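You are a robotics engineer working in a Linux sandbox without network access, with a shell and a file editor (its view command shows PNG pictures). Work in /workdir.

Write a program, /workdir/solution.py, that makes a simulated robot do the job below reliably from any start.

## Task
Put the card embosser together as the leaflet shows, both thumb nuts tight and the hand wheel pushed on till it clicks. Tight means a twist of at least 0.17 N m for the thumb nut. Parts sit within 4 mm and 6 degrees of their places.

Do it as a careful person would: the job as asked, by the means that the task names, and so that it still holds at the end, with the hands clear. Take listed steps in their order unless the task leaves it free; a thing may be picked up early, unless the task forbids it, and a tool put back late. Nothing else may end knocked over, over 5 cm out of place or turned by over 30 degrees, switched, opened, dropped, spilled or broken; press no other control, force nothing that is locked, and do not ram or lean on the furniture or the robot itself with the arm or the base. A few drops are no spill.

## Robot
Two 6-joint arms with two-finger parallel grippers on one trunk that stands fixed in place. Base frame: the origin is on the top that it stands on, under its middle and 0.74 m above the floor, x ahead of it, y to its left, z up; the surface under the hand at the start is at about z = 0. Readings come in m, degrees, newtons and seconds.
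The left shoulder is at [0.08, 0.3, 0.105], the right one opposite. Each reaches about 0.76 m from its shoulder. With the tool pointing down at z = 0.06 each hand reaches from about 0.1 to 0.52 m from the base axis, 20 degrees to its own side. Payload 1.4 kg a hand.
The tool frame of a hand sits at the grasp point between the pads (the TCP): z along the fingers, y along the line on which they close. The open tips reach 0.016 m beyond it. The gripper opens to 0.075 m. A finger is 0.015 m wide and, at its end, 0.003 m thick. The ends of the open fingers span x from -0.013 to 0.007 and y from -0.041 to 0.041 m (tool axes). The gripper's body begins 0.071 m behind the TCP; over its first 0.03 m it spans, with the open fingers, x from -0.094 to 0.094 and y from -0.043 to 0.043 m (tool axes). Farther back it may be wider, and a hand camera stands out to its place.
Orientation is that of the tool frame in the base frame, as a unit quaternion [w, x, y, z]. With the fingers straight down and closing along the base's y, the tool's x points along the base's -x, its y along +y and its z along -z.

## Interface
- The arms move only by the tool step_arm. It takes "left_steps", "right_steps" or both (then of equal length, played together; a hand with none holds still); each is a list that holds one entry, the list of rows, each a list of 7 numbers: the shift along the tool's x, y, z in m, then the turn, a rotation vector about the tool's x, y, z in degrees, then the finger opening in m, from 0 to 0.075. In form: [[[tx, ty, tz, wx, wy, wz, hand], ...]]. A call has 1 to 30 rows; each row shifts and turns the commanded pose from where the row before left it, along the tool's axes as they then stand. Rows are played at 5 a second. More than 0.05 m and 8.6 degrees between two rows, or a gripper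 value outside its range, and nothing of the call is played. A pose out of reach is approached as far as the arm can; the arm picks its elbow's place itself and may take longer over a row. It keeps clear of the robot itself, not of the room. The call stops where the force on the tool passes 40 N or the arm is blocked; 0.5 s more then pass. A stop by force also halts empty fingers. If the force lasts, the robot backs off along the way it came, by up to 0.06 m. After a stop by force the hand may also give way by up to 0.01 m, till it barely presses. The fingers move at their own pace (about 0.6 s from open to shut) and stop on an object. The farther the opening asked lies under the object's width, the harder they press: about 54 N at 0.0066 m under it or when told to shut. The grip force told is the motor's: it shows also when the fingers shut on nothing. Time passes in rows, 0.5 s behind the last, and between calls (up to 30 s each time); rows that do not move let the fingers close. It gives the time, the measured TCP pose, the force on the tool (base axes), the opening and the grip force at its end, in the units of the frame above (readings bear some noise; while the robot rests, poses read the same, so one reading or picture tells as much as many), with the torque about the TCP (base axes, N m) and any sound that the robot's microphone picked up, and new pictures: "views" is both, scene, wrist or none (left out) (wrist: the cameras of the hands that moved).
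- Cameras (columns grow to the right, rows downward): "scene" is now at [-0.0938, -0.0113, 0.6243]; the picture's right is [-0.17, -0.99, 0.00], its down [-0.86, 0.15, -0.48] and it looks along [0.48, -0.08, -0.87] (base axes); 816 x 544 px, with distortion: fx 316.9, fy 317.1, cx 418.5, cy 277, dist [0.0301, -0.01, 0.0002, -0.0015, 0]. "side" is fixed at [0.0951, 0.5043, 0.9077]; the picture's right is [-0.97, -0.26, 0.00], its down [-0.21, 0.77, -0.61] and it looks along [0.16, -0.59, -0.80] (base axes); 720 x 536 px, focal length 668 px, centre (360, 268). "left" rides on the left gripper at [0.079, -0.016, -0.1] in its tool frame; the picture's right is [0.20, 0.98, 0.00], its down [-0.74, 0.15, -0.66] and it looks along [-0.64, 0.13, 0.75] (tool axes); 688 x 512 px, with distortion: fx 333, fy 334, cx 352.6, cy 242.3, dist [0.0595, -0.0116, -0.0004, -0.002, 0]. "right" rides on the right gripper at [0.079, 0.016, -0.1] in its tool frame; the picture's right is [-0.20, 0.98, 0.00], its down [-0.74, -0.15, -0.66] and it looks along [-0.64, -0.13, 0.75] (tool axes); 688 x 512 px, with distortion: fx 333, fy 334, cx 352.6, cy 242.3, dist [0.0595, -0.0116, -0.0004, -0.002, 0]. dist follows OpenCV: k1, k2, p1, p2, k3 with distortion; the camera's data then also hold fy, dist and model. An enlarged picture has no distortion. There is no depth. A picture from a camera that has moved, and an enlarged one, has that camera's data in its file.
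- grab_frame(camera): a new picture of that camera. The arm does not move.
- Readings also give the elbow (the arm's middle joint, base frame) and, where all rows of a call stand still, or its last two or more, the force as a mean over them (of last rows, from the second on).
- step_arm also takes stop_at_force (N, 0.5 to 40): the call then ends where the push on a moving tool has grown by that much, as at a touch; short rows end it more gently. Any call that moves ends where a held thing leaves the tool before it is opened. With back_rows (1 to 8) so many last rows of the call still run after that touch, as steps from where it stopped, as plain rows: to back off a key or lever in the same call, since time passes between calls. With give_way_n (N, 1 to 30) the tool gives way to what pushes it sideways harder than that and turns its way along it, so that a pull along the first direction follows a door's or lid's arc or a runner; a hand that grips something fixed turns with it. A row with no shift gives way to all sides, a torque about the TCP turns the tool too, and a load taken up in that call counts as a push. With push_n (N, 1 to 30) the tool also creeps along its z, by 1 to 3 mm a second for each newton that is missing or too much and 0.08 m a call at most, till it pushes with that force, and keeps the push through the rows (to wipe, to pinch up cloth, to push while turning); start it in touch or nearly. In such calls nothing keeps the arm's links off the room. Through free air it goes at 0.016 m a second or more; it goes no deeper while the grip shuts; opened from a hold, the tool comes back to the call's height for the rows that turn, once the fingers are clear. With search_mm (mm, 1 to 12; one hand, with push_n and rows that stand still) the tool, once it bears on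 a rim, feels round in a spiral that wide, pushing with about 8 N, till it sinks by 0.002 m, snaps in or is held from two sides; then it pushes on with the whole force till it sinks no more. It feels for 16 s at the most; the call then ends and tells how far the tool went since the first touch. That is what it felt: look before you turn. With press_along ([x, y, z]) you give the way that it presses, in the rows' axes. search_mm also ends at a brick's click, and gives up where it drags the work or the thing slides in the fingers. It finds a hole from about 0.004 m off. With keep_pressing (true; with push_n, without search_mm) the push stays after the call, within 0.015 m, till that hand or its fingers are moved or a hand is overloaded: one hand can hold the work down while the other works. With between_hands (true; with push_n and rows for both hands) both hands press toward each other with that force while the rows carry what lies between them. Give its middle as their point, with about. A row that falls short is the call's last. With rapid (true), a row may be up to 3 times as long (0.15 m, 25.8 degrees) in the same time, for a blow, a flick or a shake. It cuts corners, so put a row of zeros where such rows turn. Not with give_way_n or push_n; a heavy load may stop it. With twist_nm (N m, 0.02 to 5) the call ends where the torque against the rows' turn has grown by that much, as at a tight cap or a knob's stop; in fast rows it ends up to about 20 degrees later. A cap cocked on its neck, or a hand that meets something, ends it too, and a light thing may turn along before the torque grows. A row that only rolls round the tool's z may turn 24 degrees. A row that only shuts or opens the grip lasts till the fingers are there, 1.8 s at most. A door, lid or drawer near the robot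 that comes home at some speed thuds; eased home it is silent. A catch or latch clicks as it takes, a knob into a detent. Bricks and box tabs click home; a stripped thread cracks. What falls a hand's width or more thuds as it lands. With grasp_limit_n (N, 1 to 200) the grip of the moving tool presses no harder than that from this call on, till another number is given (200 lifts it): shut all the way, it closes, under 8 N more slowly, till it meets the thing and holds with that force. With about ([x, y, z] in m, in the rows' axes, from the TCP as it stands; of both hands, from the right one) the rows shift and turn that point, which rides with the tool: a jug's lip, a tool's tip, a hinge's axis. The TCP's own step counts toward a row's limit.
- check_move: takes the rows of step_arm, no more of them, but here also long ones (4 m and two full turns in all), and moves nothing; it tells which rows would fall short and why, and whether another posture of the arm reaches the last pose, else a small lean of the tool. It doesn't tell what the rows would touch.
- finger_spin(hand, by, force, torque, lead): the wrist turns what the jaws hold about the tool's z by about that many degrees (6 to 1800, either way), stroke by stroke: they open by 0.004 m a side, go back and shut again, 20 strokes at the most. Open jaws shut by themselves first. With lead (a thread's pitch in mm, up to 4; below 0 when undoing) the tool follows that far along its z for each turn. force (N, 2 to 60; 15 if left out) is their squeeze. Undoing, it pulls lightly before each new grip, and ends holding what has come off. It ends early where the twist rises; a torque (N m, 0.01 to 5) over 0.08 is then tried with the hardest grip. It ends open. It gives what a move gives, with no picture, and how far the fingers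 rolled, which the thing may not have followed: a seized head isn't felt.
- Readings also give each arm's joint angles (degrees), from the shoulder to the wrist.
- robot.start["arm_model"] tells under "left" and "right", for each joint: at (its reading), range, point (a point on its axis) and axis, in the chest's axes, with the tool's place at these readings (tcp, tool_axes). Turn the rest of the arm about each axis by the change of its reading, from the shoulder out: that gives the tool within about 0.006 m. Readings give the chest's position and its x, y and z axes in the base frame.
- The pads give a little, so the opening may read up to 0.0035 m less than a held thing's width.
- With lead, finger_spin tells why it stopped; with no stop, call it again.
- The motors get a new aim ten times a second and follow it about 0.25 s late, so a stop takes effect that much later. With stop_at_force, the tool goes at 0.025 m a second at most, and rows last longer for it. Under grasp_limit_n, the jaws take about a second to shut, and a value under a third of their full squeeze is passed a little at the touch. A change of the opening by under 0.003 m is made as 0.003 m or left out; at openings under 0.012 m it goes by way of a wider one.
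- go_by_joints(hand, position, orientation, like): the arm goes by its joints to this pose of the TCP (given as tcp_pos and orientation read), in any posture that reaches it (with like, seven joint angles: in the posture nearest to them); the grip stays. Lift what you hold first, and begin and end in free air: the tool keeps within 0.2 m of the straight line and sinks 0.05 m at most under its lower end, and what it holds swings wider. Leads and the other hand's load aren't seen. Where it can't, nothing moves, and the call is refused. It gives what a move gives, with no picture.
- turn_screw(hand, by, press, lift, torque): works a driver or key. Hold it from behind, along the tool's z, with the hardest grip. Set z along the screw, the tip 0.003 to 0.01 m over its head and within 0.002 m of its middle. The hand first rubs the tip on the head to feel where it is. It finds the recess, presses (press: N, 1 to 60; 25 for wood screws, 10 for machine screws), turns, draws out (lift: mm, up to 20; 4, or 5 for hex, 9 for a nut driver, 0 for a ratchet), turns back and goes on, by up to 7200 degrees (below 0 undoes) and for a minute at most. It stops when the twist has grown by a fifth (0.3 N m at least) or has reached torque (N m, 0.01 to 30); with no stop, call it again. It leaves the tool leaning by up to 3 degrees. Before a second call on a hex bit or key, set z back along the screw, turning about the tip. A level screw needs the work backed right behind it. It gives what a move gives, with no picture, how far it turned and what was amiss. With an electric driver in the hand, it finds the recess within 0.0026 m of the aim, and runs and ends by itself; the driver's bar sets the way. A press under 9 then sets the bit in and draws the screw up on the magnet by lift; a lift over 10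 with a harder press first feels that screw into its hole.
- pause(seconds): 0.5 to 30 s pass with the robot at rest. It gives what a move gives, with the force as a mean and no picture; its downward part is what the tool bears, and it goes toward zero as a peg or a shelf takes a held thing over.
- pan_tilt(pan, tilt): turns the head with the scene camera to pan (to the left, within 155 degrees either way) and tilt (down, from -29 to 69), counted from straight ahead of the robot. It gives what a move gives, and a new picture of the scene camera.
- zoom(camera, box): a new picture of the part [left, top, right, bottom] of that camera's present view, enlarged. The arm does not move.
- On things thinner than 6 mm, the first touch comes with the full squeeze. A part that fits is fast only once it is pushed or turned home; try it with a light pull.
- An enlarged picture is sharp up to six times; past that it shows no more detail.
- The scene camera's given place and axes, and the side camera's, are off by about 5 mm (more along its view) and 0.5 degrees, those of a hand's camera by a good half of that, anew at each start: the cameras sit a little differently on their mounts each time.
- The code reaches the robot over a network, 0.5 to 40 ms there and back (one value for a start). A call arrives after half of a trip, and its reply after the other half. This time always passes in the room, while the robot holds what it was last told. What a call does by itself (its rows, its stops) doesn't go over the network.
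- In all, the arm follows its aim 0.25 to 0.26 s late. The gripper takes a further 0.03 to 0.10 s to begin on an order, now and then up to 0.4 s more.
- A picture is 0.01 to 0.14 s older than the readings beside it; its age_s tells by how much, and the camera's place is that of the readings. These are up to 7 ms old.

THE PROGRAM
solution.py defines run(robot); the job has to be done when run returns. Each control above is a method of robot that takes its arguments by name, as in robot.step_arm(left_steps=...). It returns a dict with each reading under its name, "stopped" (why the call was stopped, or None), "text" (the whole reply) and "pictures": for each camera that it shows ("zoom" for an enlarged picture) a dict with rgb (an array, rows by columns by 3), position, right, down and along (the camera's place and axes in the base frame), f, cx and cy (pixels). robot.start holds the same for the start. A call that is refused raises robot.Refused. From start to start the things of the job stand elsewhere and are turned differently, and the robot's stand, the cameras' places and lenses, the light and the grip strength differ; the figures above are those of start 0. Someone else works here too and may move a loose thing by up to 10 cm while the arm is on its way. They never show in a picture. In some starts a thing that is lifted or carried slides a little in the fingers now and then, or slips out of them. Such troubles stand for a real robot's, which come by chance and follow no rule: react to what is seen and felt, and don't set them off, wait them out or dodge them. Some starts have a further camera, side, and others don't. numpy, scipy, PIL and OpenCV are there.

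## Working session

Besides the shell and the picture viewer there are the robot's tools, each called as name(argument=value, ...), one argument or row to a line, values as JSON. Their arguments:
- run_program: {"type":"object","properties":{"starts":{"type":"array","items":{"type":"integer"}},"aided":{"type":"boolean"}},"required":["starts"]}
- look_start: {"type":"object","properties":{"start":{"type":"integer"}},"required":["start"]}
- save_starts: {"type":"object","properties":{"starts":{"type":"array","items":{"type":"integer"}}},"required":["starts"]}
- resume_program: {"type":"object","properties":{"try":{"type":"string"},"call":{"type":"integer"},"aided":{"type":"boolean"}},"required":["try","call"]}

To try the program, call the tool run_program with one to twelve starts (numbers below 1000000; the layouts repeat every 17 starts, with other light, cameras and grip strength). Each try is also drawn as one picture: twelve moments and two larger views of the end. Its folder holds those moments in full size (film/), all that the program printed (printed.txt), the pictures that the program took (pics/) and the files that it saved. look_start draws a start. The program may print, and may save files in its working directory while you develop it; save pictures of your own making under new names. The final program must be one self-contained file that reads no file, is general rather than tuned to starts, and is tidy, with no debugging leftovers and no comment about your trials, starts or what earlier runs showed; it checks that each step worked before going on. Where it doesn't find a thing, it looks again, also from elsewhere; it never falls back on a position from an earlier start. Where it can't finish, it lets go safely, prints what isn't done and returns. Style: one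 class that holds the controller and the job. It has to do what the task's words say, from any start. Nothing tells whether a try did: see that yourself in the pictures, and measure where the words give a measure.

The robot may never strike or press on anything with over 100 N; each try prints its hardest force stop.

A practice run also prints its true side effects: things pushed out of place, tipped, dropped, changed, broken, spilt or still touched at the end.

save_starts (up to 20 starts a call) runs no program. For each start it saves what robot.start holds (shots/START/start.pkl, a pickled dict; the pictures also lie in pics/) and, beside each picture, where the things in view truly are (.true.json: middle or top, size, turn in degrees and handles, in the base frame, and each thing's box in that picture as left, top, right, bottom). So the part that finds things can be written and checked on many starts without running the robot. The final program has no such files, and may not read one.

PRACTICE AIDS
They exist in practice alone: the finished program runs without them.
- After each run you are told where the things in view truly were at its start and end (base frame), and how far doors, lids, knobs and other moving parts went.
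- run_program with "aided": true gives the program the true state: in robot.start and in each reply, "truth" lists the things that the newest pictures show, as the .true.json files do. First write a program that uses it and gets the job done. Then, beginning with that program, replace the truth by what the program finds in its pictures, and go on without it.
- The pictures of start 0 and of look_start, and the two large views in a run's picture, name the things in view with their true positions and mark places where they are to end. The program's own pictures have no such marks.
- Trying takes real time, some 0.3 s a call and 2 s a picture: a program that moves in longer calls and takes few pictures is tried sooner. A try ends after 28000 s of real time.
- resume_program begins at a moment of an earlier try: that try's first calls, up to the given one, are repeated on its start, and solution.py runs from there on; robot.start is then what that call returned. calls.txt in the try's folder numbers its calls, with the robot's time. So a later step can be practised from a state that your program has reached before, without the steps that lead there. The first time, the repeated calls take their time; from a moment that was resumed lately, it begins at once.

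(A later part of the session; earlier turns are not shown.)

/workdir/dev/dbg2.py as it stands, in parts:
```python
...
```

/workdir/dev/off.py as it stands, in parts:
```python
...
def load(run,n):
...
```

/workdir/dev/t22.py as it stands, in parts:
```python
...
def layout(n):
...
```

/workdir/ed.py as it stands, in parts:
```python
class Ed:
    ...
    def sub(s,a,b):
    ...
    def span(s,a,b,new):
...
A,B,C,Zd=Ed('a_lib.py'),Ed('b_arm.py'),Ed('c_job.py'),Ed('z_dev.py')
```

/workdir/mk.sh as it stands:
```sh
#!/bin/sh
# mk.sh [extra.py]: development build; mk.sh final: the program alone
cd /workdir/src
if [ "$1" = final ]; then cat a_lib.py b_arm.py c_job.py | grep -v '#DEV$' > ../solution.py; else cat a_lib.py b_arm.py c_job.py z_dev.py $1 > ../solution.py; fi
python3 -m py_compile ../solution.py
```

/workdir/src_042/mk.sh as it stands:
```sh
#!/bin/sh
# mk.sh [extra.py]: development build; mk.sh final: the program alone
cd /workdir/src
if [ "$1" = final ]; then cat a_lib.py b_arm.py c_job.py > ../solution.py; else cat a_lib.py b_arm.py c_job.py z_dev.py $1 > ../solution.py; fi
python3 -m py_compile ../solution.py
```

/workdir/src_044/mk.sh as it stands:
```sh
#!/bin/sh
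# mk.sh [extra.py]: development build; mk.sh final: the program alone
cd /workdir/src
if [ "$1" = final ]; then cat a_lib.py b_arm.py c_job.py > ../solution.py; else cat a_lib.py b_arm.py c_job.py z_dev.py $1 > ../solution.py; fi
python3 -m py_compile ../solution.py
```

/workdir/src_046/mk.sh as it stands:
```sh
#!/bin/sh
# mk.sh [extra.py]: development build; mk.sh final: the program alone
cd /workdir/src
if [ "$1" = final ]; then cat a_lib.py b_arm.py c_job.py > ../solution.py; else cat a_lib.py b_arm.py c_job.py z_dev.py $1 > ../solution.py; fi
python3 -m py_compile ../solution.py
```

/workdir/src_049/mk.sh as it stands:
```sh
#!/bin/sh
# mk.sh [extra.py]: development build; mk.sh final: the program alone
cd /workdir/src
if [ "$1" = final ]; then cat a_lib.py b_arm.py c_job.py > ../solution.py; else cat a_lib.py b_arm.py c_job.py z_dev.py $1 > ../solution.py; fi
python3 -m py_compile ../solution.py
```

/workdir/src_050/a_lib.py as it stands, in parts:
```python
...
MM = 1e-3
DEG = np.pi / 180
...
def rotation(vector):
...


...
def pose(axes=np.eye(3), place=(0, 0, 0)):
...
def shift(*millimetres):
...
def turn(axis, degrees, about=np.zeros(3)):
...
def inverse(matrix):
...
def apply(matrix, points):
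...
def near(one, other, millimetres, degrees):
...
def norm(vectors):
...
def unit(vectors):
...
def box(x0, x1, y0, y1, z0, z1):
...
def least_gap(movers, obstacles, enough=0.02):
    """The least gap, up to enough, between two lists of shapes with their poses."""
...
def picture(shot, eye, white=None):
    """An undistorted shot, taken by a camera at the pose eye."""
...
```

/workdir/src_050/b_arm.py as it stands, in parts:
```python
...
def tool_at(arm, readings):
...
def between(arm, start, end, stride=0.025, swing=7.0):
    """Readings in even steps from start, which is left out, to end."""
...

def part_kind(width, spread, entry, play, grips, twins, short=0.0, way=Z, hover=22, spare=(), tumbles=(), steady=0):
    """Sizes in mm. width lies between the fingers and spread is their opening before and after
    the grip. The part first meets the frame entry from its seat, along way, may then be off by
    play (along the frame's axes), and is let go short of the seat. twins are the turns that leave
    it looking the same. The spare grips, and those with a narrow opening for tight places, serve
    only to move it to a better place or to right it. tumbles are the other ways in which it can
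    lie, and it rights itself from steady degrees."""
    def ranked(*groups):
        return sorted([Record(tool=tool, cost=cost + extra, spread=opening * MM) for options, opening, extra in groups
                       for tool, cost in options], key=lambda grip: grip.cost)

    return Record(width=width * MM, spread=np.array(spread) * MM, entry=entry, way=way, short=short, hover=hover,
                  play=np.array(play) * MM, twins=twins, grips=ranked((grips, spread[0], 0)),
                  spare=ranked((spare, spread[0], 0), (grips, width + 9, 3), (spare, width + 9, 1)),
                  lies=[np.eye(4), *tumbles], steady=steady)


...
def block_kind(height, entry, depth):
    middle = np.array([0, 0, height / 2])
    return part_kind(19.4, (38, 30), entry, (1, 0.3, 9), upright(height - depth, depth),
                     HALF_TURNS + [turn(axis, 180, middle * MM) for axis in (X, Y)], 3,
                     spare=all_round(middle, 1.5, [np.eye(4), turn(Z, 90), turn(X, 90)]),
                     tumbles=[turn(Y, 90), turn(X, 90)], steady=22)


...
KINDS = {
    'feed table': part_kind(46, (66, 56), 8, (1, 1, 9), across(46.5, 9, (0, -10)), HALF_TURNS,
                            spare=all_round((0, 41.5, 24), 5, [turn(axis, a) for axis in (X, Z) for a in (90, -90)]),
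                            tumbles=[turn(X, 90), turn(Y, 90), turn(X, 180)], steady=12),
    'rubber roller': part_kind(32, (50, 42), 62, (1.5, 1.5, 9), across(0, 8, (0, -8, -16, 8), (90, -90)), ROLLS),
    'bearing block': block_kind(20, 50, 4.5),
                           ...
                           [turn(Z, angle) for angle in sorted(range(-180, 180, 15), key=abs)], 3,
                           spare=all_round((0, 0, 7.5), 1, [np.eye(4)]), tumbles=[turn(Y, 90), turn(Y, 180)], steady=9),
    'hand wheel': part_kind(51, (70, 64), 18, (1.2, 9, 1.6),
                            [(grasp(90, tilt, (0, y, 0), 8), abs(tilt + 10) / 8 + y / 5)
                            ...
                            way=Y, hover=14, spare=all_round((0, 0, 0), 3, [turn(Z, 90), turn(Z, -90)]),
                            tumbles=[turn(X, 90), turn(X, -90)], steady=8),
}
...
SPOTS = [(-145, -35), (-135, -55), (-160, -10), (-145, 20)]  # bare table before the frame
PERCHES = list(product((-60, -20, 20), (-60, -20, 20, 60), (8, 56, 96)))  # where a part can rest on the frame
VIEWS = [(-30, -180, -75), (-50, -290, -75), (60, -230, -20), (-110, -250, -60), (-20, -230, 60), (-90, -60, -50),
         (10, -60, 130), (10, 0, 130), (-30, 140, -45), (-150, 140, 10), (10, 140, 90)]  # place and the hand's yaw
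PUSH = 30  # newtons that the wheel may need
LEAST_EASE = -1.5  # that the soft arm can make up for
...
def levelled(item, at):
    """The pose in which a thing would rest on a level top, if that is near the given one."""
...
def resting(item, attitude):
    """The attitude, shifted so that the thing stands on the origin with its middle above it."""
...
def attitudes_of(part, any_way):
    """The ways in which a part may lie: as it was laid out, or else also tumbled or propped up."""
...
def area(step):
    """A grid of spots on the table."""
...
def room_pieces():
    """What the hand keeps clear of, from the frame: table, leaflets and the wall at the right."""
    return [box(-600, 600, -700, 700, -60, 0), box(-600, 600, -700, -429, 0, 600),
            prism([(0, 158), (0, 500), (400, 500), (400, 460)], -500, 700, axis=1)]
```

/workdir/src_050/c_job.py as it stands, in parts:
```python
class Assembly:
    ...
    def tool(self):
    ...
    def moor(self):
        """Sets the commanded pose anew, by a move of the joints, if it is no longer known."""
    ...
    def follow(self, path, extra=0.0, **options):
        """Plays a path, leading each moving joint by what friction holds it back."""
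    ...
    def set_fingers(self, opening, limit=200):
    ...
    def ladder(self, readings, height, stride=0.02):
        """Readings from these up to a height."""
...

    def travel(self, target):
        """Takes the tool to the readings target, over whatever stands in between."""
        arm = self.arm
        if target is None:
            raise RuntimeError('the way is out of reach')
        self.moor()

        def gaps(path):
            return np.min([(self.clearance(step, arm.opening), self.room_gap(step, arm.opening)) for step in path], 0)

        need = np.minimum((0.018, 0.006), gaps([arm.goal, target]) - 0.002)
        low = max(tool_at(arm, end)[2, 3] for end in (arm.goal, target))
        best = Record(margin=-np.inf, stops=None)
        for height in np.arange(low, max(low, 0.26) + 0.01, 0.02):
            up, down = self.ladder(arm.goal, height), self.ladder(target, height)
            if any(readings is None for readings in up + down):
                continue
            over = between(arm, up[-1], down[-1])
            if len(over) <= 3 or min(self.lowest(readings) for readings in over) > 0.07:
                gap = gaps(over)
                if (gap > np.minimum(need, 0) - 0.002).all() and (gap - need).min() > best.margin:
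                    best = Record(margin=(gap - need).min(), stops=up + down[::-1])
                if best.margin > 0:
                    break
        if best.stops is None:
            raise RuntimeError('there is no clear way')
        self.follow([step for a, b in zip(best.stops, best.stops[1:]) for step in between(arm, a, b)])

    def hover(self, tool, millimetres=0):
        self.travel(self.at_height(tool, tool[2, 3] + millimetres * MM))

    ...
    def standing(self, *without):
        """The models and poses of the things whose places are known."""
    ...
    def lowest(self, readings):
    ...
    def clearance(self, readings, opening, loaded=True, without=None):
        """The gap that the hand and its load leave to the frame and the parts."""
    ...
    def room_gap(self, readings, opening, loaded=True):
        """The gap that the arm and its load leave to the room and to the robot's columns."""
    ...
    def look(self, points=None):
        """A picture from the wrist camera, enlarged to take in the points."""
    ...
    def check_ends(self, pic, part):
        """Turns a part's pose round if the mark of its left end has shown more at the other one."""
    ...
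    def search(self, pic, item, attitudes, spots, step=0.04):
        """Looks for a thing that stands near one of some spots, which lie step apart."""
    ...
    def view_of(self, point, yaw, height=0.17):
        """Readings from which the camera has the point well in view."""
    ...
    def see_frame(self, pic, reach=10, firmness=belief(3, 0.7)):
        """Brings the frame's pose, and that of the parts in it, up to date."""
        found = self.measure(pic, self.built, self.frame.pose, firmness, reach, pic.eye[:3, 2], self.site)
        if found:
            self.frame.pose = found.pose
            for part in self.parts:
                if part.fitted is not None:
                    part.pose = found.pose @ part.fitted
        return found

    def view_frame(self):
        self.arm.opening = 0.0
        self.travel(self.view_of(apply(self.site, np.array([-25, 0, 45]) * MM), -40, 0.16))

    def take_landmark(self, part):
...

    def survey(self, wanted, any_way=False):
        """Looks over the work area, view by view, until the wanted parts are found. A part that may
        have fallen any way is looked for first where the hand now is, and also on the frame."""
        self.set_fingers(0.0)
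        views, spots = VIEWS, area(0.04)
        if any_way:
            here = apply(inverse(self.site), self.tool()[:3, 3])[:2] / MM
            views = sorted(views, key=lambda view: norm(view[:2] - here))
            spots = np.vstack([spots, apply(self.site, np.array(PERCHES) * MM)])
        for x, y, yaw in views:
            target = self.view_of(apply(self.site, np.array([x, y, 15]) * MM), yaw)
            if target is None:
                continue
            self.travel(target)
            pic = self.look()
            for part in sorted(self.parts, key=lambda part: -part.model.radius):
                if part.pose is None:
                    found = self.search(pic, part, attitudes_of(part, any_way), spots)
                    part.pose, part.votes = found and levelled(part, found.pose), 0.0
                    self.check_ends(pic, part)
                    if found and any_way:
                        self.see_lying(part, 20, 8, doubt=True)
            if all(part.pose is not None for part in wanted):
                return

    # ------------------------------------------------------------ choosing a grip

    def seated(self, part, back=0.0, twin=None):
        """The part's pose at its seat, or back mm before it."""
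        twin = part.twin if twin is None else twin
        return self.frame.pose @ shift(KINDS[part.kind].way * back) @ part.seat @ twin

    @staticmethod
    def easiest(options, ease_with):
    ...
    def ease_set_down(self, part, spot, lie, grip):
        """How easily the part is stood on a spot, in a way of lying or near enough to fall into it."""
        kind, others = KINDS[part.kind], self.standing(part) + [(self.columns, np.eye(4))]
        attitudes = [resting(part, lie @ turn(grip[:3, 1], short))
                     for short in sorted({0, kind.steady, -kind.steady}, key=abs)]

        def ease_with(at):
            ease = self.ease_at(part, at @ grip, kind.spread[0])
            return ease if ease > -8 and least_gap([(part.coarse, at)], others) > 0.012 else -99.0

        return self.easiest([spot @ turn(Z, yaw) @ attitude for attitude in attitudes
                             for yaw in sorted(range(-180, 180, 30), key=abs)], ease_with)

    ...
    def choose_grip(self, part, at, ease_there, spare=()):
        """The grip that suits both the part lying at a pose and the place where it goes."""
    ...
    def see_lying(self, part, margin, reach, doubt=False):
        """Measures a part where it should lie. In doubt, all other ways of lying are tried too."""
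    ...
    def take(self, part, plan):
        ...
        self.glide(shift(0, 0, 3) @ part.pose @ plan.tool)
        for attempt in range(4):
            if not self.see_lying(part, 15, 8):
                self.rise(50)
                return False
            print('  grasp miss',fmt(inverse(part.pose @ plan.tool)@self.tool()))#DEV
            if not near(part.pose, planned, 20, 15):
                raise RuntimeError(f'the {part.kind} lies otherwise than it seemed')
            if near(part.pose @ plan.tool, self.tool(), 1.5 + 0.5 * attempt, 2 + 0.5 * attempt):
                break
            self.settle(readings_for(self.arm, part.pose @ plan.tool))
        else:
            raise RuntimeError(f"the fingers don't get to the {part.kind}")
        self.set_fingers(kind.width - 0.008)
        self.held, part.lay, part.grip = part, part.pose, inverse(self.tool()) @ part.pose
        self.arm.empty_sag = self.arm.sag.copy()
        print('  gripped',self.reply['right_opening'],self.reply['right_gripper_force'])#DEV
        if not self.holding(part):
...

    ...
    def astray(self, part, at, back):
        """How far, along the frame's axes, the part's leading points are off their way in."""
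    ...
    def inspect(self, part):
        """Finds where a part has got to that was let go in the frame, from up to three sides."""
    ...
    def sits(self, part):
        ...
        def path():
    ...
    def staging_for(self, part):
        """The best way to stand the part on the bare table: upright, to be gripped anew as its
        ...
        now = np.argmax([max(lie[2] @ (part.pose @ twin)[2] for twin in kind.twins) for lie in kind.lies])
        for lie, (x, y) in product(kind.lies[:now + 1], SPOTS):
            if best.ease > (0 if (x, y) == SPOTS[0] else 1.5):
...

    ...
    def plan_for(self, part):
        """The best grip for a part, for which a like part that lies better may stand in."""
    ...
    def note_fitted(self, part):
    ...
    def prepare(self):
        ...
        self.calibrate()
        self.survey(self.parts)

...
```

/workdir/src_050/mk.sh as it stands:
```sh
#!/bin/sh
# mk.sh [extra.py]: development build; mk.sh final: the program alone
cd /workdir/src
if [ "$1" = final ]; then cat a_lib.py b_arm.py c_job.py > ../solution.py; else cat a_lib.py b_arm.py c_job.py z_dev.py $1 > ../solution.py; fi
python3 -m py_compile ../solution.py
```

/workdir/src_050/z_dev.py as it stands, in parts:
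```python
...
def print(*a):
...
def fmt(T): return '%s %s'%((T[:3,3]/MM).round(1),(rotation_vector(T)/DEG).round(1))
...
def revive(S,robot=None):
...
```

```bash
cd /workdir && cat > /tmp/e.py <<'EOF'
from ed import *
C.span("    def travel(self, target):","    def hover(self",'''    def route(self, start, end):
        """Readings that lead from start to end over whatever stands in between, or None."""
        arm = self.arm

        def gaps(path):
            return np.min([(self.clearance(step, arm.opening), self.room_gap(step, arm.opening)) for step in path], 0)

        need = np.minimum((0.018, 0.006), gaps([start, end]) - 0.002)
        low = max(tool_at(arm, readings)[2, 3] for readings in (start, end))
        best = Record(margin=-np.inf, stops=None)
        for height in np.arange(low, max(low, 0.26) + 0.01, 0.02):
            up, down = self.ladder(start, height), self.ladder(end, height)
            if any(readings is None for readings in up + down):
                continue
            over = between(arm, up[-1], down[-1])
            if len(over) <= 3 or min(self.lowest(readings) for readings in over) > 0.07:
                gap = gaps(over)
                if (gap > np.minimum(need, 0) - 0.002).all() and (gap - need).min() > best.margin:
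                    best = Record(margin=(gap - need).min(), stops=up + down[::-1])
                if best.margin > 0:
                    break
        return best.stops

    def travel(self, target):
        """Takes the tool to the readings target: directly, or else by way of open space."""
        if target is None:
            raise RuntimeError('the way is out of reach')
        self.moor()
        start = self.arm.goal
        aloft = [np.r_[end[0], ALOFT, end[5]] for end in (start, target)]
        for ends in ([start, target], [start, aloft[1], target], [start, *aloft, target]):
            legs = [self.route(a, b) for a, b in zip(ends, ends[1:])]
            if all(legs):
                stops = sum(legs, [])
                return self.follow([step for a, b in zip(stops, stops[1:]) for step in between(self.arm, a, b)])
        raise RuntimeError('there is no clear way')

''')
B.sub("PUSH = 30","ALOFT = np.array([10, 80, 80, 90]) * DEG  # shoulder, elbow and wrist hold the hand out in open space\nPUSH = 30")
C.span("    def survey(self, wanted","    # ------------------------------------------------------------ choosing a grip",'''    def views(self, places):
        """Gives a picture of each of these places that the camera can get to."""
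        self.set_fingers(0.0)
        for x, y, yaw in places:
            target = self.view_of(apply(self.site, np.array([x, y, 15]) * MM), yaw)
            if target is not None:
                self.travel(target)
                yield self.look()

    def spot(self, pic, part, any_way):
        """Looks for a part all over a picture. One that may lie any way may also be on the frame."""
        spots = np.vstack([area(0.04), apply(self.site, np.array(PERCHES) * MM)]) if any_way else area(0.04)
        found = self.search(pic, part, attitudes_of(part, any_way), spots)
        part.pose, part.votes = found and levelled(part, found.pose), 0.0
        self.check_ends(pic, part)
        return found

    def survey(self):
        """Looks over the work area, view by view, until all parts are found."""
        for pic in self.views(VIEWS):
            for part in sorted(self.parts, key=lambda part: -part.model.radius):
                if part.pose is None:
                    self.spot(pic, part, False)
            if all(part.pose is not None for part in self.parts):
                return

    def sightings(self, part):
        """Gives the finds of a part that has gone astray: in its seat, if it has been carried, and
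        then all over the work area, beginning where the hand is."""
        here = apply(inverse(self.site), self.tool()[:3, 3])[:2] / MM
        if part.lay is not None and norm(here) < 160:
            part.pose = self.seated(part, KINDS[part.kind].entry - 5)
            yield self.inspect(part)
        part.pose = None
        for pic in self.views(sorted(VIEWS, key=lambda view: norm(view[:2] - here))):
            yield self.spot(pic, part, True) and self.see_lying(part, 20, 8, doubt=True)
            part.pose = None

    def look_for(self, part):
        """Finds a part that has gone astray. A doubtful find counts only if there is no better one."""
        best = Record(match=0, pose=None, votes=0.0)
        for found in self.sightings(part):
            if found and (found.match > 0.87 or self.sits(part)):
                return
            if found and found.match > best.match:
                best = Record(match=found.match, pose=part.pose, votes=part.votes)
        part.pose, part.votes = best.pose, best.votes

''')
C.sub("self.survey(self.parts)","self.survey()")
C.sub('''                    part.pose = found.pose
                    return self.check_ends(pic, part)
                best = max(filter(None, (best, found)), key=lambda option: option.match, default=None)
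        part.pose = best and best.pose
''','''                    part.pose = found.pose
                    self.check_ends(pic, part)
                    return found
                best = max(filter(None, (best, found)), key=lambda option: option.match, default=None)
        part.pose = best and best.pose
        return best
''')
C.sub('''        if part.pose is None:
            self.survey([part], any_way=True)
        if part.pose is None and part.lay is not None:
            part.pose = self.seated(part)
            self.inspect(part)
            if self.sits(part):
                return self.note_fitted(part)
        if part.pose is None:
''','''        if part.pose is None:
            self.look_for(part)
            if self.sits(part) and part.kind != 'thumb nut':
                return self.note_fitted(part)
        if part.pose is None:
''')
C.sub('''            if near(part.pose @ plan.tool, self.tool(), 1.5 + 0.5 * attempt, 2 + 0.5 * attempt):
                break
''','''            miss = inverse(part.pose @ plan.tool) @ self.tool()
            miss[2, 3] /= min(1 + attempt, 2.5)
            if near(miss, np.eye(4), 1.5 + 0.5 * attempt, 2 + 0.5 * attempt):
                break
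''')
C.sub("self.arm.empty_sag = self.arm.sag.copy()","self.arm.empty_sag = np.clip(self.arm.sag, -0.5 * DEG, 0.5 * DEG)")
B.sub("box(-600, 600, -700, 700, -60, 0)","box(-600, 600, -700, 700, -60, -2)")
EOF
python3 /tmp/e.py && ./mk.sh && ./lg.sh 050_start133 170 | grep -B8 -A6 "no clear" | head -60
```

```text
== call 481 t 1262 real 1110 thumb nut
 plan thumb nut ease -1.1 [ 4.9 0. 20.1] [ 0. 25. 0.] [ 201.6 -402.3 1.4] [-0.2 0.3 15. ]
 stage 1.8 ('[ 205.4 -395.9 21.6] [-15.7 27.6 58.6]', '[191.4 -53.7 1.4] [ 7. -7.1 89.2]', '[191.5 -49.6 22.5] [-16.4 16.5 88.3]')
 DROP 494 thumb nut [-146.3 -34.9 2. ] [ 7.8 -6.5 89.6]
Trouble: dropped on purpose.
== call 508 t 1328 real 1175 thumb nut
 plan thumb nut ease -3.3 [ 3. 0. 20.8] [ 0. 15. 0.] [ 196.8 -407.7 5.6] [ 0.4 -0.2 -0. ]
 stage 1.6 ('[ 200.9 -400.5 25.2] [-18. 31.3 58.1]', '[191.9 -55.8 1.4] [ -4.8 -8.1 -60.5]', '[194.5 -60.4 22. ] [ 13.7 23.5 -59.5]')
Trouble: there is no clear way.
== call 514 t 1371 real 1253 thumb nut
 plan thumb nut ease -3.8 [ 3. 0. 20.8] [ 0. 15. 0.] [ 197.4 -407.2 7. ] [ -0.2 -0.7 150. ]
 stage 1.6 ('[ 197.3 -399. 26.6] [-27.3 26.8 86.9]', '[191.9 -55.8 1.4] [ -4.8 -8.1 -60.5]', '[194.5 -60.4 22. ] [ 13.7 23.5 -59.5]')
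Trouble: there is no clear way.
== call 519 t 1400 real 1332 thumb nut
 plan thumb nut ease -3.8 [ 3. 0. 20.8] [ 0. 15. 0.] [ 197.8 -407.2 5.7] [ -0.2 -0.4 179.8]
 stage 1.6 ('[ 200. -399.2 25.3] [-22.7 29.6 72.3]', '[191.9 -55.8 1.4] [ -4.8 -8.1 -60.5]', '[194.5 -60.4 22. ] [ 13.7 23.5 -59.5]')
Trouble: there is no clear way.
== call 524 t 1431 real 1442 thumb nut
 plan thumb nut ease -3.4 [ 3. 0. 20.8] [ 0. 15. 0.] [ 196.7 -407.3 6.4] [ 0.3 -0.5 60. ]
 stage 1.6 ('[ 200.8 -400.1 26. ] [-18. 31.2 58.1]', '[191.9 -55.8 1.4] [ -4.8 -8.1 -60.5]', '[194.5 -60.4 22. ] [ 13.7 23.5 -59.5]')
Trouble: there is no clear way.
== call 529 t 1462 real 1562 thumb nut
 plan thumb nut ease -4.0 [ 3. 0. 20.8] [ 0. 15. 0.] [ 198.9 -407.6 6.6] [ -0. -0.6 150. ]
 stage 1.6 ('[ 198.9 -399.3 26.2] [-27.2 27. 87. ]', '[191.9 -55.8 1.4] [ -4.8 -8.1 -60.5]', '[194.5 -60.4 22. ] [ 13.7 23.5 -59.5]')
Trouble: there is no clear way.
== call 534 t 1493 real 1668 thumb nut
 plan thumb nut ease -3.9 [ 3. 0. 20.8] [ 0. 15. 0.] [ 197.1 -407.1 6.7] [ -0.2 -0.7 150. ]
 stage 1.6 ('[ 199.2 -399.1 26.3] [-22.6 29.3 72.5]', '[191.9 -55.8 1.4] [ -4.8 -8.1 -60.5]', '[194.5 -60.4 22. ] [ 13.7 23.5 -59.5]')
Trouble: there is no clear way.
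== call 539 t 1523 real 1745 thumb nut
 plan thumb nut ease -3.1 [ 3. 0. 20.8] [ 0. 15. 0.] [ 196.7 -405.9 5.7] [ -0.1 -0.4 164.6]
 stage 1.0 ('[ 196.7 -396.6 24.5] [-31.2 -31.1 -86.4]', '[200.3 -74.4 1.4] [ 2.4 8.8 -30.5]', '[194.7 -71.1 21.4] [ -8.3 -30.3 -29.8]')
== call 565 t 1600 real 1934 thumb nut
 plan thumb nut ease 2.5 [-4. 0. 20.5] [ 0. -20. 0.] [201.1 -79.7 1.6] [ 0.2 0.9 -30.8]
 stud 579 0.96 1.00 [-0.1 0. -0. ] [0. 0. 0.]
```

```bash
cd /workdir && cat > /tmp/e.py <<'EOF'
from ed import *
C.sub("        if part.lay is not None and norm(here) < 160:\n","        if part.lay is not None:\n")
EOF
python3 /tmp/e.py && ./mk.sh && ls runs/050_start133/s*.pkl | tr '\n' ' ' && cd dev && cat > t80.py <<'EOF'
exec(open('off.py').read())
for n in (508,514,519,524):
    j=revive(pickle.load(open(f'../runs/050_start133/s{n}.pkl','rb')))
    p=[q for q in j.parts if q.fitted is None][0]
    print([ (q.kind,q.pose is not None and fmt(q.pose)) for q in j.parts if q.kind=='thumb nut'])
    if p.pose is None: p.pose=pose(place=(.1968,-.4077,.0056))
    pl=j.plan_for(p);st=j.staging_for(p)
    j.arm.opening=st.spread
    def fol(path,*a,**k):
        g=[(j.clearance(s,j.arm.opening),j.room_gap(s,j.arm.opening),j.lowest(s)) for s in path];print('  path',len(path),np.min(g,0)/MM);j.arm.goal=path[-1]
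    j.follow=fol;j.moor=lambda:0
    oroute=j.route
    def rt(a,b):
        r=oroute(a,b);print('   route',(a/DEG).round(),(b/DEG).round(),r is not None);return r
    j.route=rt
    try:
        t=time.time();j.hover(p.pose@st.twin@st.tool,50);print(time.time()-t)
        j.held=p;p.grip=inverse(st.tool);j.arm.opening=0.016
        t=time.time();j.hover(st.there@st.tool,25);print(time.time()-t)
    except RuntimeError as e: print(e)
EOF
python3 t80.py
```

```text
runs/050_start133/s019.pkl runs/050_start133/s045.pkl runs/050_start133/s071.pkl runs/050_start133/s097.pkl runs/050_start133/s117.pkl runs/050_start133/s133.pkl runs/050_start133/s162.pkl runs/050_start133/s190.pkl runs/050_start133/s196.pkl runs/050_start133/s230.pkl runs/050_start133/s252.pkl runs/050_start133/s286.pkl runs/050_start133/s314.pkl runs/050_start133/s479.pkl runs/050_start133/s481.pkl runs/050_start133/s508.pkl runs/050_start133/s514.pkl runs/050_start133/s519.pkl runs/050_start133/s524.pkl runs/050_start133/s529.pkl runs/050_start133/s534.pkl runs/050_start133/s539.pkl runs/050_start133/s565.pkl runs/050_start133/s763.pkl runs/050_start133/s765.pkl runs/050_start133/s791.pkl runs/050_start133/s816.pkl runs/050_start133/s879.pkl [('thumb nut', '[319.7 -81.1 107.8] [  0.3   0.2 -61.6]'), ('thumb nut', False)]
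   route [  5.   5. 131.  74. 116. -49.] [  4.  -3. 133.  72. 116. -49.] True
  path 3 [20.     17.1425 50.1721]
0.037811279296875
   route [  4.  -3. 133.  72. 116. -49.] [ 32.   0. 137.  42.  53.  94.] False
   route [  4.  -3. 133.  72. 116. -49.] [32. 10. 80. 80. 90. 94.] True
   route [32. 10. 80. 80. 90. 94.] [ 32.   0. 137.  42.  53.  94.] True
  path 53 [20.      0.2491 24.8955]
4.00708532333374
[('thumb nut', '[319.7 -81.1 107.8] [  0.3   0.2 -61.6]'), ('thumb nut', False)]
   route [-11. -20. 102.  84.  84.  66.] [  9. -12. 140.  68. 119. -60.] False
   route [-11. -20. 102.  84.  84.  66.] [  9.  10.  80.  80.  90. -60.] True
   route [  9.  10.  80.  80.  90. -60.] [  9. -12. 140.  68. 119. -60.] True
  path 42 [20.      8.534  59.1262]
1.7185680866241455
   route [  9. -12. 140.  68. 119. -60.] [ 32.   0. 137.  42.  53.  94.] False
   route [  9. -12. 140.  68. 119. -60.] [32. 10. 80. 80. 90. 94.] True
   route [32. 10. 80. 80. 90. 94.] [ 32.   0. 137.  42.  53.  94.] True
  path 58 [20.     -0.6898 24.8955]
3.4634721279144287
[('thumb nut', '[319.7 -81.1 107.8] [  0.3   0.2 -61.6]'), ('thumb nut', False)]
   route [-11. -20. 102.  84.  84.  66.] [  9. -12. 140.  68. 119. -60.] False
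   route [-11. -20. 102.  84.  84.  66.] [  9.  10.  80.  80.  90. -60.] True
   route [  9.  10.  80.  80.  90. -60.] [  9. -12. 140.  68. 119. -60.] True
  path 42 [20.      8.534  59.1262]
1.9357483386993408
   route [  9. -12. 140.  68. 119. -60.] [ 32.   0. 137.  42.  53.  94.] False
   route [  9. -12. 140.  68. 119. -60.] [32. 10. 80. 80. 90. 94.] True
   route [32. 10. 80. 80. 90. 94.] [ 32.   0. 137.  42.  53.  94.] True
  path 58 [20.     -0.6898 24.8955]
3.932551145553589
[('thumb nut', '[319.7 -81.1 107.8] [  0.3   0.2 -61.6]'), ('thumb nut', False)]
   route [-11. -20. 102.  84.  84.  66.] [  4.  -3. 133.  72. 116. -49.] False
   route [-11. -20. 102.  84.  84.  66.] [  4.  10.  80.  80.  90. -49.] True
   route [  4.  10.  80.  80.  90. -49.] [  4.  -3. 133.  72. 116. -49.] True
  path 40 [20.     12.3117 59.1262]
1.6445677280426025
   route [  4.  -3. 133.  72. 116. -49.] [ 32.   0. 137.  42.  53.  94.] False
   route [  4.  -3. 133.  72. 116. -49.] [32. 10. 80. 80. 90. 94.] True
   route [32. 10. 80. 80. 90. 94.] [ 32.   0. 137.  42.  53.  94.] True
  path 53 [20.      0.2491 24.8955]
3.536463737487793
```

```bash
cd /workdir && cat > /tmp/e.py <<'EOF'
from ed import *
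B.sub("def part_kind(width, spread, entry, play, grips, twins, short=0.0, way=Z, hover=22, spare=(), tumbles=(), steady=0):",
      "def part_kind(width, spread, entry, play, grips, twins, short=0.0, way=Z, hover=22, spare=(), tumbles=(), steady=(0,)):")
B.sub("lie, and it rights itself from steady degrees.","lie. It falls back into each way of lying, the upright one first, from steady degrees.")
B.sub("tumbles=[turn(Y, 90), turn(X, 90)], steady=22)","tumbles=[turn(Y, 90), turn(X, 90)], steady=(22, 22, 22))")
B.sub("turn(X, 180)], steady=12)","turn(X, 180)], steady=(12, 12, 12, 25))")
B.sub("tumbles=[turn(Y, 90), turn(Y, 180)], steady=9),","\n                           tumbles=[turn(Y, 90), turn(Y, 180)], steady=(28, 9, 28)),")
B.sub("[np.eye(4)]), \n","[np.eye(4)]),\n")
B.sub("turn(X, -90)], steady=8)","turn(X, -90)], steady=(8, 25, 25))")
C.sub('''        attitudes = [resting(part, lie @ turn(grip[:3, 1], short))
                     for short in sorted({0, kind.steady, -kind.steady}, key=abs)]
''','''        attitudes = [resting(part, kind.lies[lie] @ turn(grip[:3, 1], short))
                     for short in sorted({0, kind.steady[lie], -kind.steady[lie]}, key=abs)]
''')
C.sub("product(kind.lies[:now + 1], SPOTS)","product(range(now + 1), SPOTS)")
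EOF
python3 /tmp/e.py && ./mk.sh && cd dev && cat > t81.py <<'EOF'
exec(open('t22.py').read().split("if __name__")[0])
rng=np.random.default_rng(int(sys.argv[1]))
def lie_of(p,at):
    kind=KINDS[p.kind];return int(np.argmax([max(lie[2] @ (at @ twin)[2] for twin in kind.twins) for lie in kind.lies]))
def fall(p,at):
    kind=KINDS[p.kind];up=max(((lie@twin)[2,:3] for lie in kind.lies for twin in kind.twins),key=lambda u:u@at[2,:3])
    if p.spin.any() and abs(up@p.spin)<.5: up=unit(at[2,:3]-p.spin*(at[2,:3]@p.spin))
    w=at[:3,:3]@up;c=np.cross(w,Z);R=pose(rotation(unit(c)*np.arcsin(min(norm(c),1)))@at[:3,:3])
    m=apply(at,p.model.middle);return pose(place=(m[0],m[1],0))@resting(p,R)
ks=[int(a) for a in sys.argv[3].split(',')]
for it in range(int(sys.argv[2])):
    n=rng.choice([1,3,2]);j=layout(n);k=rng.choice(ks)
    for p in j.parts[:k]: p.pose=j.seated(p);p.fitted=p.seat
    p=j.parts[k];kind=KINDS[p.kind];p.pose=None
    for q in j.parts[k+1:]:
        if q.kind==p.kind: q.pose=None
    while 1:
        x,y=rng.uniform(-170,60),rng.uniform(-300,60);li=rng.integers(1,len(kind.lies));yaw=rng.uniform(-180,180)
        at=j.site@shift(x,y,0.3)@turn(Z,yaw)@resting(p,kind.lies[li])
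        if least_gap([(p.coarse,at)],j.standing(p)+[(j.columns,np.eye(4))])>0.015: break
    p.pose=at;t=time.time();seq=[]
    for step in range(6):
        pl=j.plan_for(p);st=j.staging_for(p) if pl.ease<1 else pl
        if st.ease>max(pl.ease+1,LEAST_EASE):
            p.pose=fall(p,st.there);seq.append('L%d(%.1f)'%(lie_of(p,p.pose),st.ease))
        else: seq.append('FAIL' if pl.ease<LEAST_EASE else 'seat(%.1f)'%pl.ease);break
    print('%-14s k%d %s x %4.0f y %4.0f lie %d yaw %4.0f %s %.0fs'%(p.kind,k,'S' if n==2 else 'U',x,y,li,yaw,' '.join(seq),time.time()-t),flush=True)
EOF
(timeout 560 python3 t81.py 1 30 8,9 > /tmp/a1.txt 2>&1 &) ; timeout 560 python3 t81.py 2 30 10,0,2,5 > /tmp/a2.txt 2>&1; cat /tmp/a1.txt /tmp/a2.txt
```

```text
thumb nut      k9 U x   49 y -248 lie 2 yaw  -68 L1(1.2) L1(4.0) L1(4.0) L1(4.0) L1(4.0) L1(4.0) 88s
thumb nut      k9 S x   20 y -153 lie 1 yaw   18 L0(2.2) seat(2.9) 3s
thumb nut      k8 U x    3 y -106 lie 2 yaw  104 L1(1.2) L1(4.0) L1(4.0) L1(4.0) L1(4.0) L1(4.0) 116s
thumb nut      k8 U x  -66 y -252 lie 1 yaw  -35 L1(4.0) L1(4.0) L1(4.0) L1(4.0) L1(4.0) L1(4.0) 63s
thumb nut      k8 S x  -46 y -200 lie 2 yaw  169 L1(2.2) L0(2.8) seat(3.2) 28s
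feed table     k0 S x -127 y -175 lie 3 yaw    4 L1(3.1) L1(3.5) L0(1.7) seat(3.9) 18s
pressure block k5 S x    8 y -185 lie 2 yaw  -10 L0(2.8) seat(2.6) 2s
bearing block  k2 S x  -76 y -114 lie 2 yaw   34 L0(2.8) seat(3.6) 1s
pressure block k5 U x   22 y -161 lie 2 yaw   33 L0(2.8) seat(2.6) 1s
hand wheel     k10 S x  -76 y -229 lie 2 yaw -118 L0(2.8) seat(2.3) 10s
hand wheel     k10 U x  -31 y -259 lie 1 yaw  120 L0(2.4) seat(3.0) 7s
feed table     k0 U x -160 y   18 lie 2 yaw   77 L2(4.0) L1(3.5) L0(2.8) seat(3.9) 22s
bearing block  k2 U x -169 y   26 lie 2 yaw -106 L0(2.8) seat(3.6) 1s
feed table     k0 S x -155 y   -1 lie 2 yaw -175 L1(2.8) L1(4.0) L0(1.7) seat(3.9) 17s
bearing block  k2 S x -160 y  -48 lie 1 yaw  -78 L0(2.8) seat(3.6) 2s
feed table     k0 U x -145 y -145 lie 1 yaw   75 L1(4.0) L0(3.4) seat(3.9) 10s
hand wheel     k10 U x  -57 y -275 lie 1 yaw  -68 L0(2.3) L0(3.3) seat(3.3) 14s
bearing block  k2 U x -146 y -133 lie 2 yaw -120 L0(2.8) seat(3.6) 2s
hand wheel     k10 U x   41 y -126 lie 2 yaw   57 L0(1.8) seat(3.3) 11s
bearing block  k2 U x   18 y -176 lie 2 yaw  -48 L0(2.8) seat(3.6) 2s
hand wheel     k10 U x -157 y -130 lie 2 yaw   97 L0(2.5) seat(3.3) 5s
bearing block  k2 S x   15 y -168 lie 2 yaw  -62 L0(2.8) seat(3.6) 2s
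hand wheel     k10 S x   -2 y -261 lie 1 yaw  133 L0(2.5) seat(2.3) 17s
feed table     k0 U x -158 y -181 lie 2 yaw   88 L1(0.7) L0(2.8) seat(4.0) 13s
hand wheel     k10 S x -159 y  -63 lie 1 yaw  -22 L0(1.9) seat(2.3) 24s
hand wheel     k10 S x -111 y -202 lie 2 yaw   -9 L0(2.4) seat(2.3) 17s
hand wheel     k10 U x  -66 y -247 lie 2 yaw   53 L0(2.7) seat(3.3) 4s
feed table     k0 S x -159 y  -68 lie 3 yaw -171 L1(2.8) L1(3.5) L0(1.7) seat(3.9) 17s
hand wheel     k10 S x  -76 y -257 lie 1 yaw  126 L0(2.8) seat(2.3) 15s
feed table     k0 U x -151 y  -93 lie 3 yaw  -56 L3(4.0) L1(3.1) L1(3.9) L0(2.8) seat(4.0) 28s
bearing block  k2 U x -160 y  -63 lie 1 yaw -166 L0(2.8) seat(3.6) 2s
feed table     k0 S x -137 y -136 lie 1 yaw -140 L1(3.5) L0(1.7) seat(3.9) 12s
hand wheel     k10 S x  -74 y -248 lie 2 yaw   -7 L0(1.5) seat(2.3) 10s
feed table     k0 S x -163 y -135 lie 3 yaw  -47 L3(3.8) L1(3.1) L1(3.5) L0(1.7) seat(3.9) 29s
pressure block k5 S x  -11 y -112 lie 2 yaw   66 L0(2.8) seat(2.6) 2s
```

```bash
cd /workdir/dev && cat > t82.py <<'EOF'
exec(open('t22.py').read().split("if __name__")[0])
k=8
for n in map(int,sys.argv[1:]):
    j=layout(n)
    for p in j.parts[:k]: p.pose=j.seated(p);p.fitted=p.seat
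    p=j.parts[k];kind=KINDS[p.kind];j.parts[9].pose=None
    for li in (1,):
      for yaw in range(-180,180,30):
        p.pose=j.site@shift(*SPOTS[0],0.3)@turn(Z,yaw)@resting(p,kind.lies[li]);t=time.time()
        r=[j.choose_grip(p,p.pose,lambda g:j.ease_set_down(p,j.site@shift(*s,0),li-1,g),kind.spare).ease for s in SPOTS[:2]]
        print(n,li,yaw,np.round(r,1),'%.0fs'%(time.time()-t),flush=True)
EOF
(python3 t82.py 1 > /tmp/a1.txt 2>&1 &) ; python3 t82.py 2 > /tmp/a2.txt 2>&1; sleep 20; paste /tmp/a1.txt /tmp/a2.txt
```

```text
1 1 -180 [2.8 2.8] 6s	2 1 -180 [-1.7 -1.7] 10s
1 1 -150 [2.8 2.8] 4s	2 1 -150 [2.8 2.8] 4s
1 1 -120 [2.8 2.8] 4s	2 1 -120 [2.8 2.2] 6s
1 1 -90 [2.8 2.8] 6s	2 1 -90 [2.8 2.8] 4s
1 1 -60 [2.8 2.8] 6s	2 1 -60 [2.8 2.8] 6s
1 1 -30 [2.8 2.8] 5s	2 1 -30 [2.8 2.8] 6s
1 1 0 [-4.5 -4.5] 8s	2 1 0 [-4.5 -4.5] 9s
1 1 30 [-4.5 -4.5] 6s	2 1 30 [-4.5 -4.5] 6s
1 1 60 [1.5 1.5] 6s	2 1 60 [0.4 0.4] 6s
1 1 90 [2.8 2.8] 4s	2 1 90 [2.8 2.8] 4s
1 1 120 [2.8 2.8] 5s	2 1 120 [2.8 2.8] 5s
1 1 150 [2.8 2.8] 6s	2 1 150 [2.7 2.2] 6s
thumb nut      k8 U x -143 y  -76 lie 2 yaw  100 L1(2.4) L1(4.0) L1(4.0) L1(4.0) L1(4.0) L1(4.0) 105s	
```

```bash
cd /workdir && pkill -f t81.py; cat > /tmp/e.py <<'EOF'
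from ed import *
B.sub("tumbles=[turn(Y, 90), turn(Y, 180)], steady=(28, 9, 28)","tumbles=[turn(X, 90), turn(Y, 180)], steady=(28, 9, 28)")
EOF
python3 /tmp/e.py && ./mk.sh && cd dev && (timeout 400 python3 t81.py 1 30 8,9 > /tmp/a1.txt 2>&1 &) ; cd /workdir/dev; timeout 400 python3 t81.py 3 30 8,9 > /tmp/a2.txt 2>&1; cat /tmp/a1.txt /tmp/a2.txt
```

```text
thumb nut      k9 U x   49 y -248 lie 2 yaw  -68 L2(3.5) L2(3.5) L2(3.5) L2(3.5) L2(3.5) L2(3.5) 240s
thumb nut      k9 S x   20 y -153 lie 1 yaw   18 L0(2.8) seat(2.9) 3s
thumb nut      k8 S x -116 y  -12 lie 2 yaw -146 L2(3.3) L2(3.8) L2(3.8) L2(3.8) L2(3.8) L2(3.8) 311s
thumb nut      k8 U x  -60 y -242 lie 1 yaw   84 L0(2.7) seat(3.2) 1s
thumb nut      k8 U x  -80 y -114 lie 1 yaw   31 L0(2.8) seat(3.2) 2s
```

```bash
cd /workdir && pkill -f t81.py; cat > /tmp/e.py <<'EOF'
from ed import *
B.sub("tumbles=[turn(X, 90), turn(Y, 180)], steady=(28, 9, 28)","tumbles=[turn(Z, -90) @ turn(Y, 90), turn(Y, 180)], steady=(28, 9, 28)")
EOF
python3 /tmp/e.py && ./mk.sh && cd dev && (timeout 400 python3 t81.py 1 30 8,9 > /tmp/a1.txt 2>&1 &) ; cd /workdir/dev; timeout 400 python3 t81.py 3 30 8,9 > /tmp/a2.txt 2>&1; cat /tmp/a1.txt /tmp/a2.txt
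```

```text
thumb nut      k9 U x   49 y -248 lie 2 yaw  -68 L1(1.2) L0(2.8) seat(2.9) 43s
thumb nut      k9 S x   20 y -153 lie 1 yaw   18 L0(2.8) seat(2.9) 3s
thumb nut      k8 U x    3 y -106 lie 2 yaw  104 L1(1.2) L0(2.8) seat(3.2) 60s
thumb nut      k8 U x -123 y -206 lie 1 yaw  -79 FAIL 22s
thumb nut      k8 S x  -46 y -200 lie 2 yaw  169 L1(2.2) L0(2.8) seat(3.2) 30s
thumb nut      k8 U x -143 y  -76 lie 2 yaw  100 L1(2.4) L0(2.8) seat(3.2) 27s
thumb nut      k9 U x   41 y -286 lie 2 yaw  -15 L1(1.3) L0(2.8) seat(2.9) 39s
thumb nut      k8 U x    3 y -247 lie 2 yaw  115 L1(2.4) L0(2.8) seat(3.2) 21s
thumb nut      k9 U x   11 y -231 lie 2 yaw -111 L1(1.2) L0(2.8) seat(2.9) 37s
thumb nut      k8 S x  -61 y -201 lie 2 yaw   52 L1(1.5) L0(2.8) seat(3.2) 26s
thumb nut      k8 U x   22 y -199 lie 2 yaw -103 L1(2.1) L0(2.8) seat(3.2) 27s
thumb nut      k9 S x   36 y -148 lie 1 yaw   32 L0(2.8) seat(2.9) 3s
thumb nut      k8 S x  -18 y -212 lie 2 yaw   97 L1(2.1) L0(2.8) seat(3.2) 28s
thumb nut      k8 S x -116 y  -12 lie 2 yaw -146 L1(1.4) L0(2.8) seat(3.2) 66s
thumb nut      k8 U x  -60 y -242 lie 1 yaw   84 L0(2.7) seat(3.2) 1s
thumb nut      k8 U x  -80 y -114 lie 1 yaw   31 L0(2.8) seat(3.2) 2s
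thumb nut      k8 U x   50 y -198 lie 2 yaw   53 L1(1.2) L0(2.8) seat(3.2) 40s
thumb nut      k9 U x -103 y -299 lie 1 yaw  -73 L0(2.8) seat(2.9) 2s
thumb nut      k8 S x    8 y -289 lie 1 yaw  -45 L0(2.8) seat(3.0) 2s
thumb nut      k8 S x  -25 y -193 lie 1 yaw   80 L0(2.8) seat(3.2) 1s
thumb nut      k9 S x   19 y -146 lie 2 yaw  136 L1(1.2) L0(2.8) seat(2.9) 72s
thumb nut      k8 S x   25 y -158 lie 1 yaw   -7 L0(2.8) seat(3.2) 2s
thumb nut      k8 U x   -9 y -195 lie 2 yaw  -81 L2(3.8) L1(1.5) L0(2.8) seat(3.2) 97s
thumb nut      k9 S x -129 y  -31 lie 1 yaw   24 L0(2.8) seat(2.9) 3s
thumb nut      k9 S x -123 y    6 lie 2 yaw -119 L1(1.2) L0(2.8) seat(2.9) 71s
thumb nut      k9 S x   12 y -281 lie 2 yaw  -47 L1(1.2) L0(2.8) seat(2.9) 36s
```

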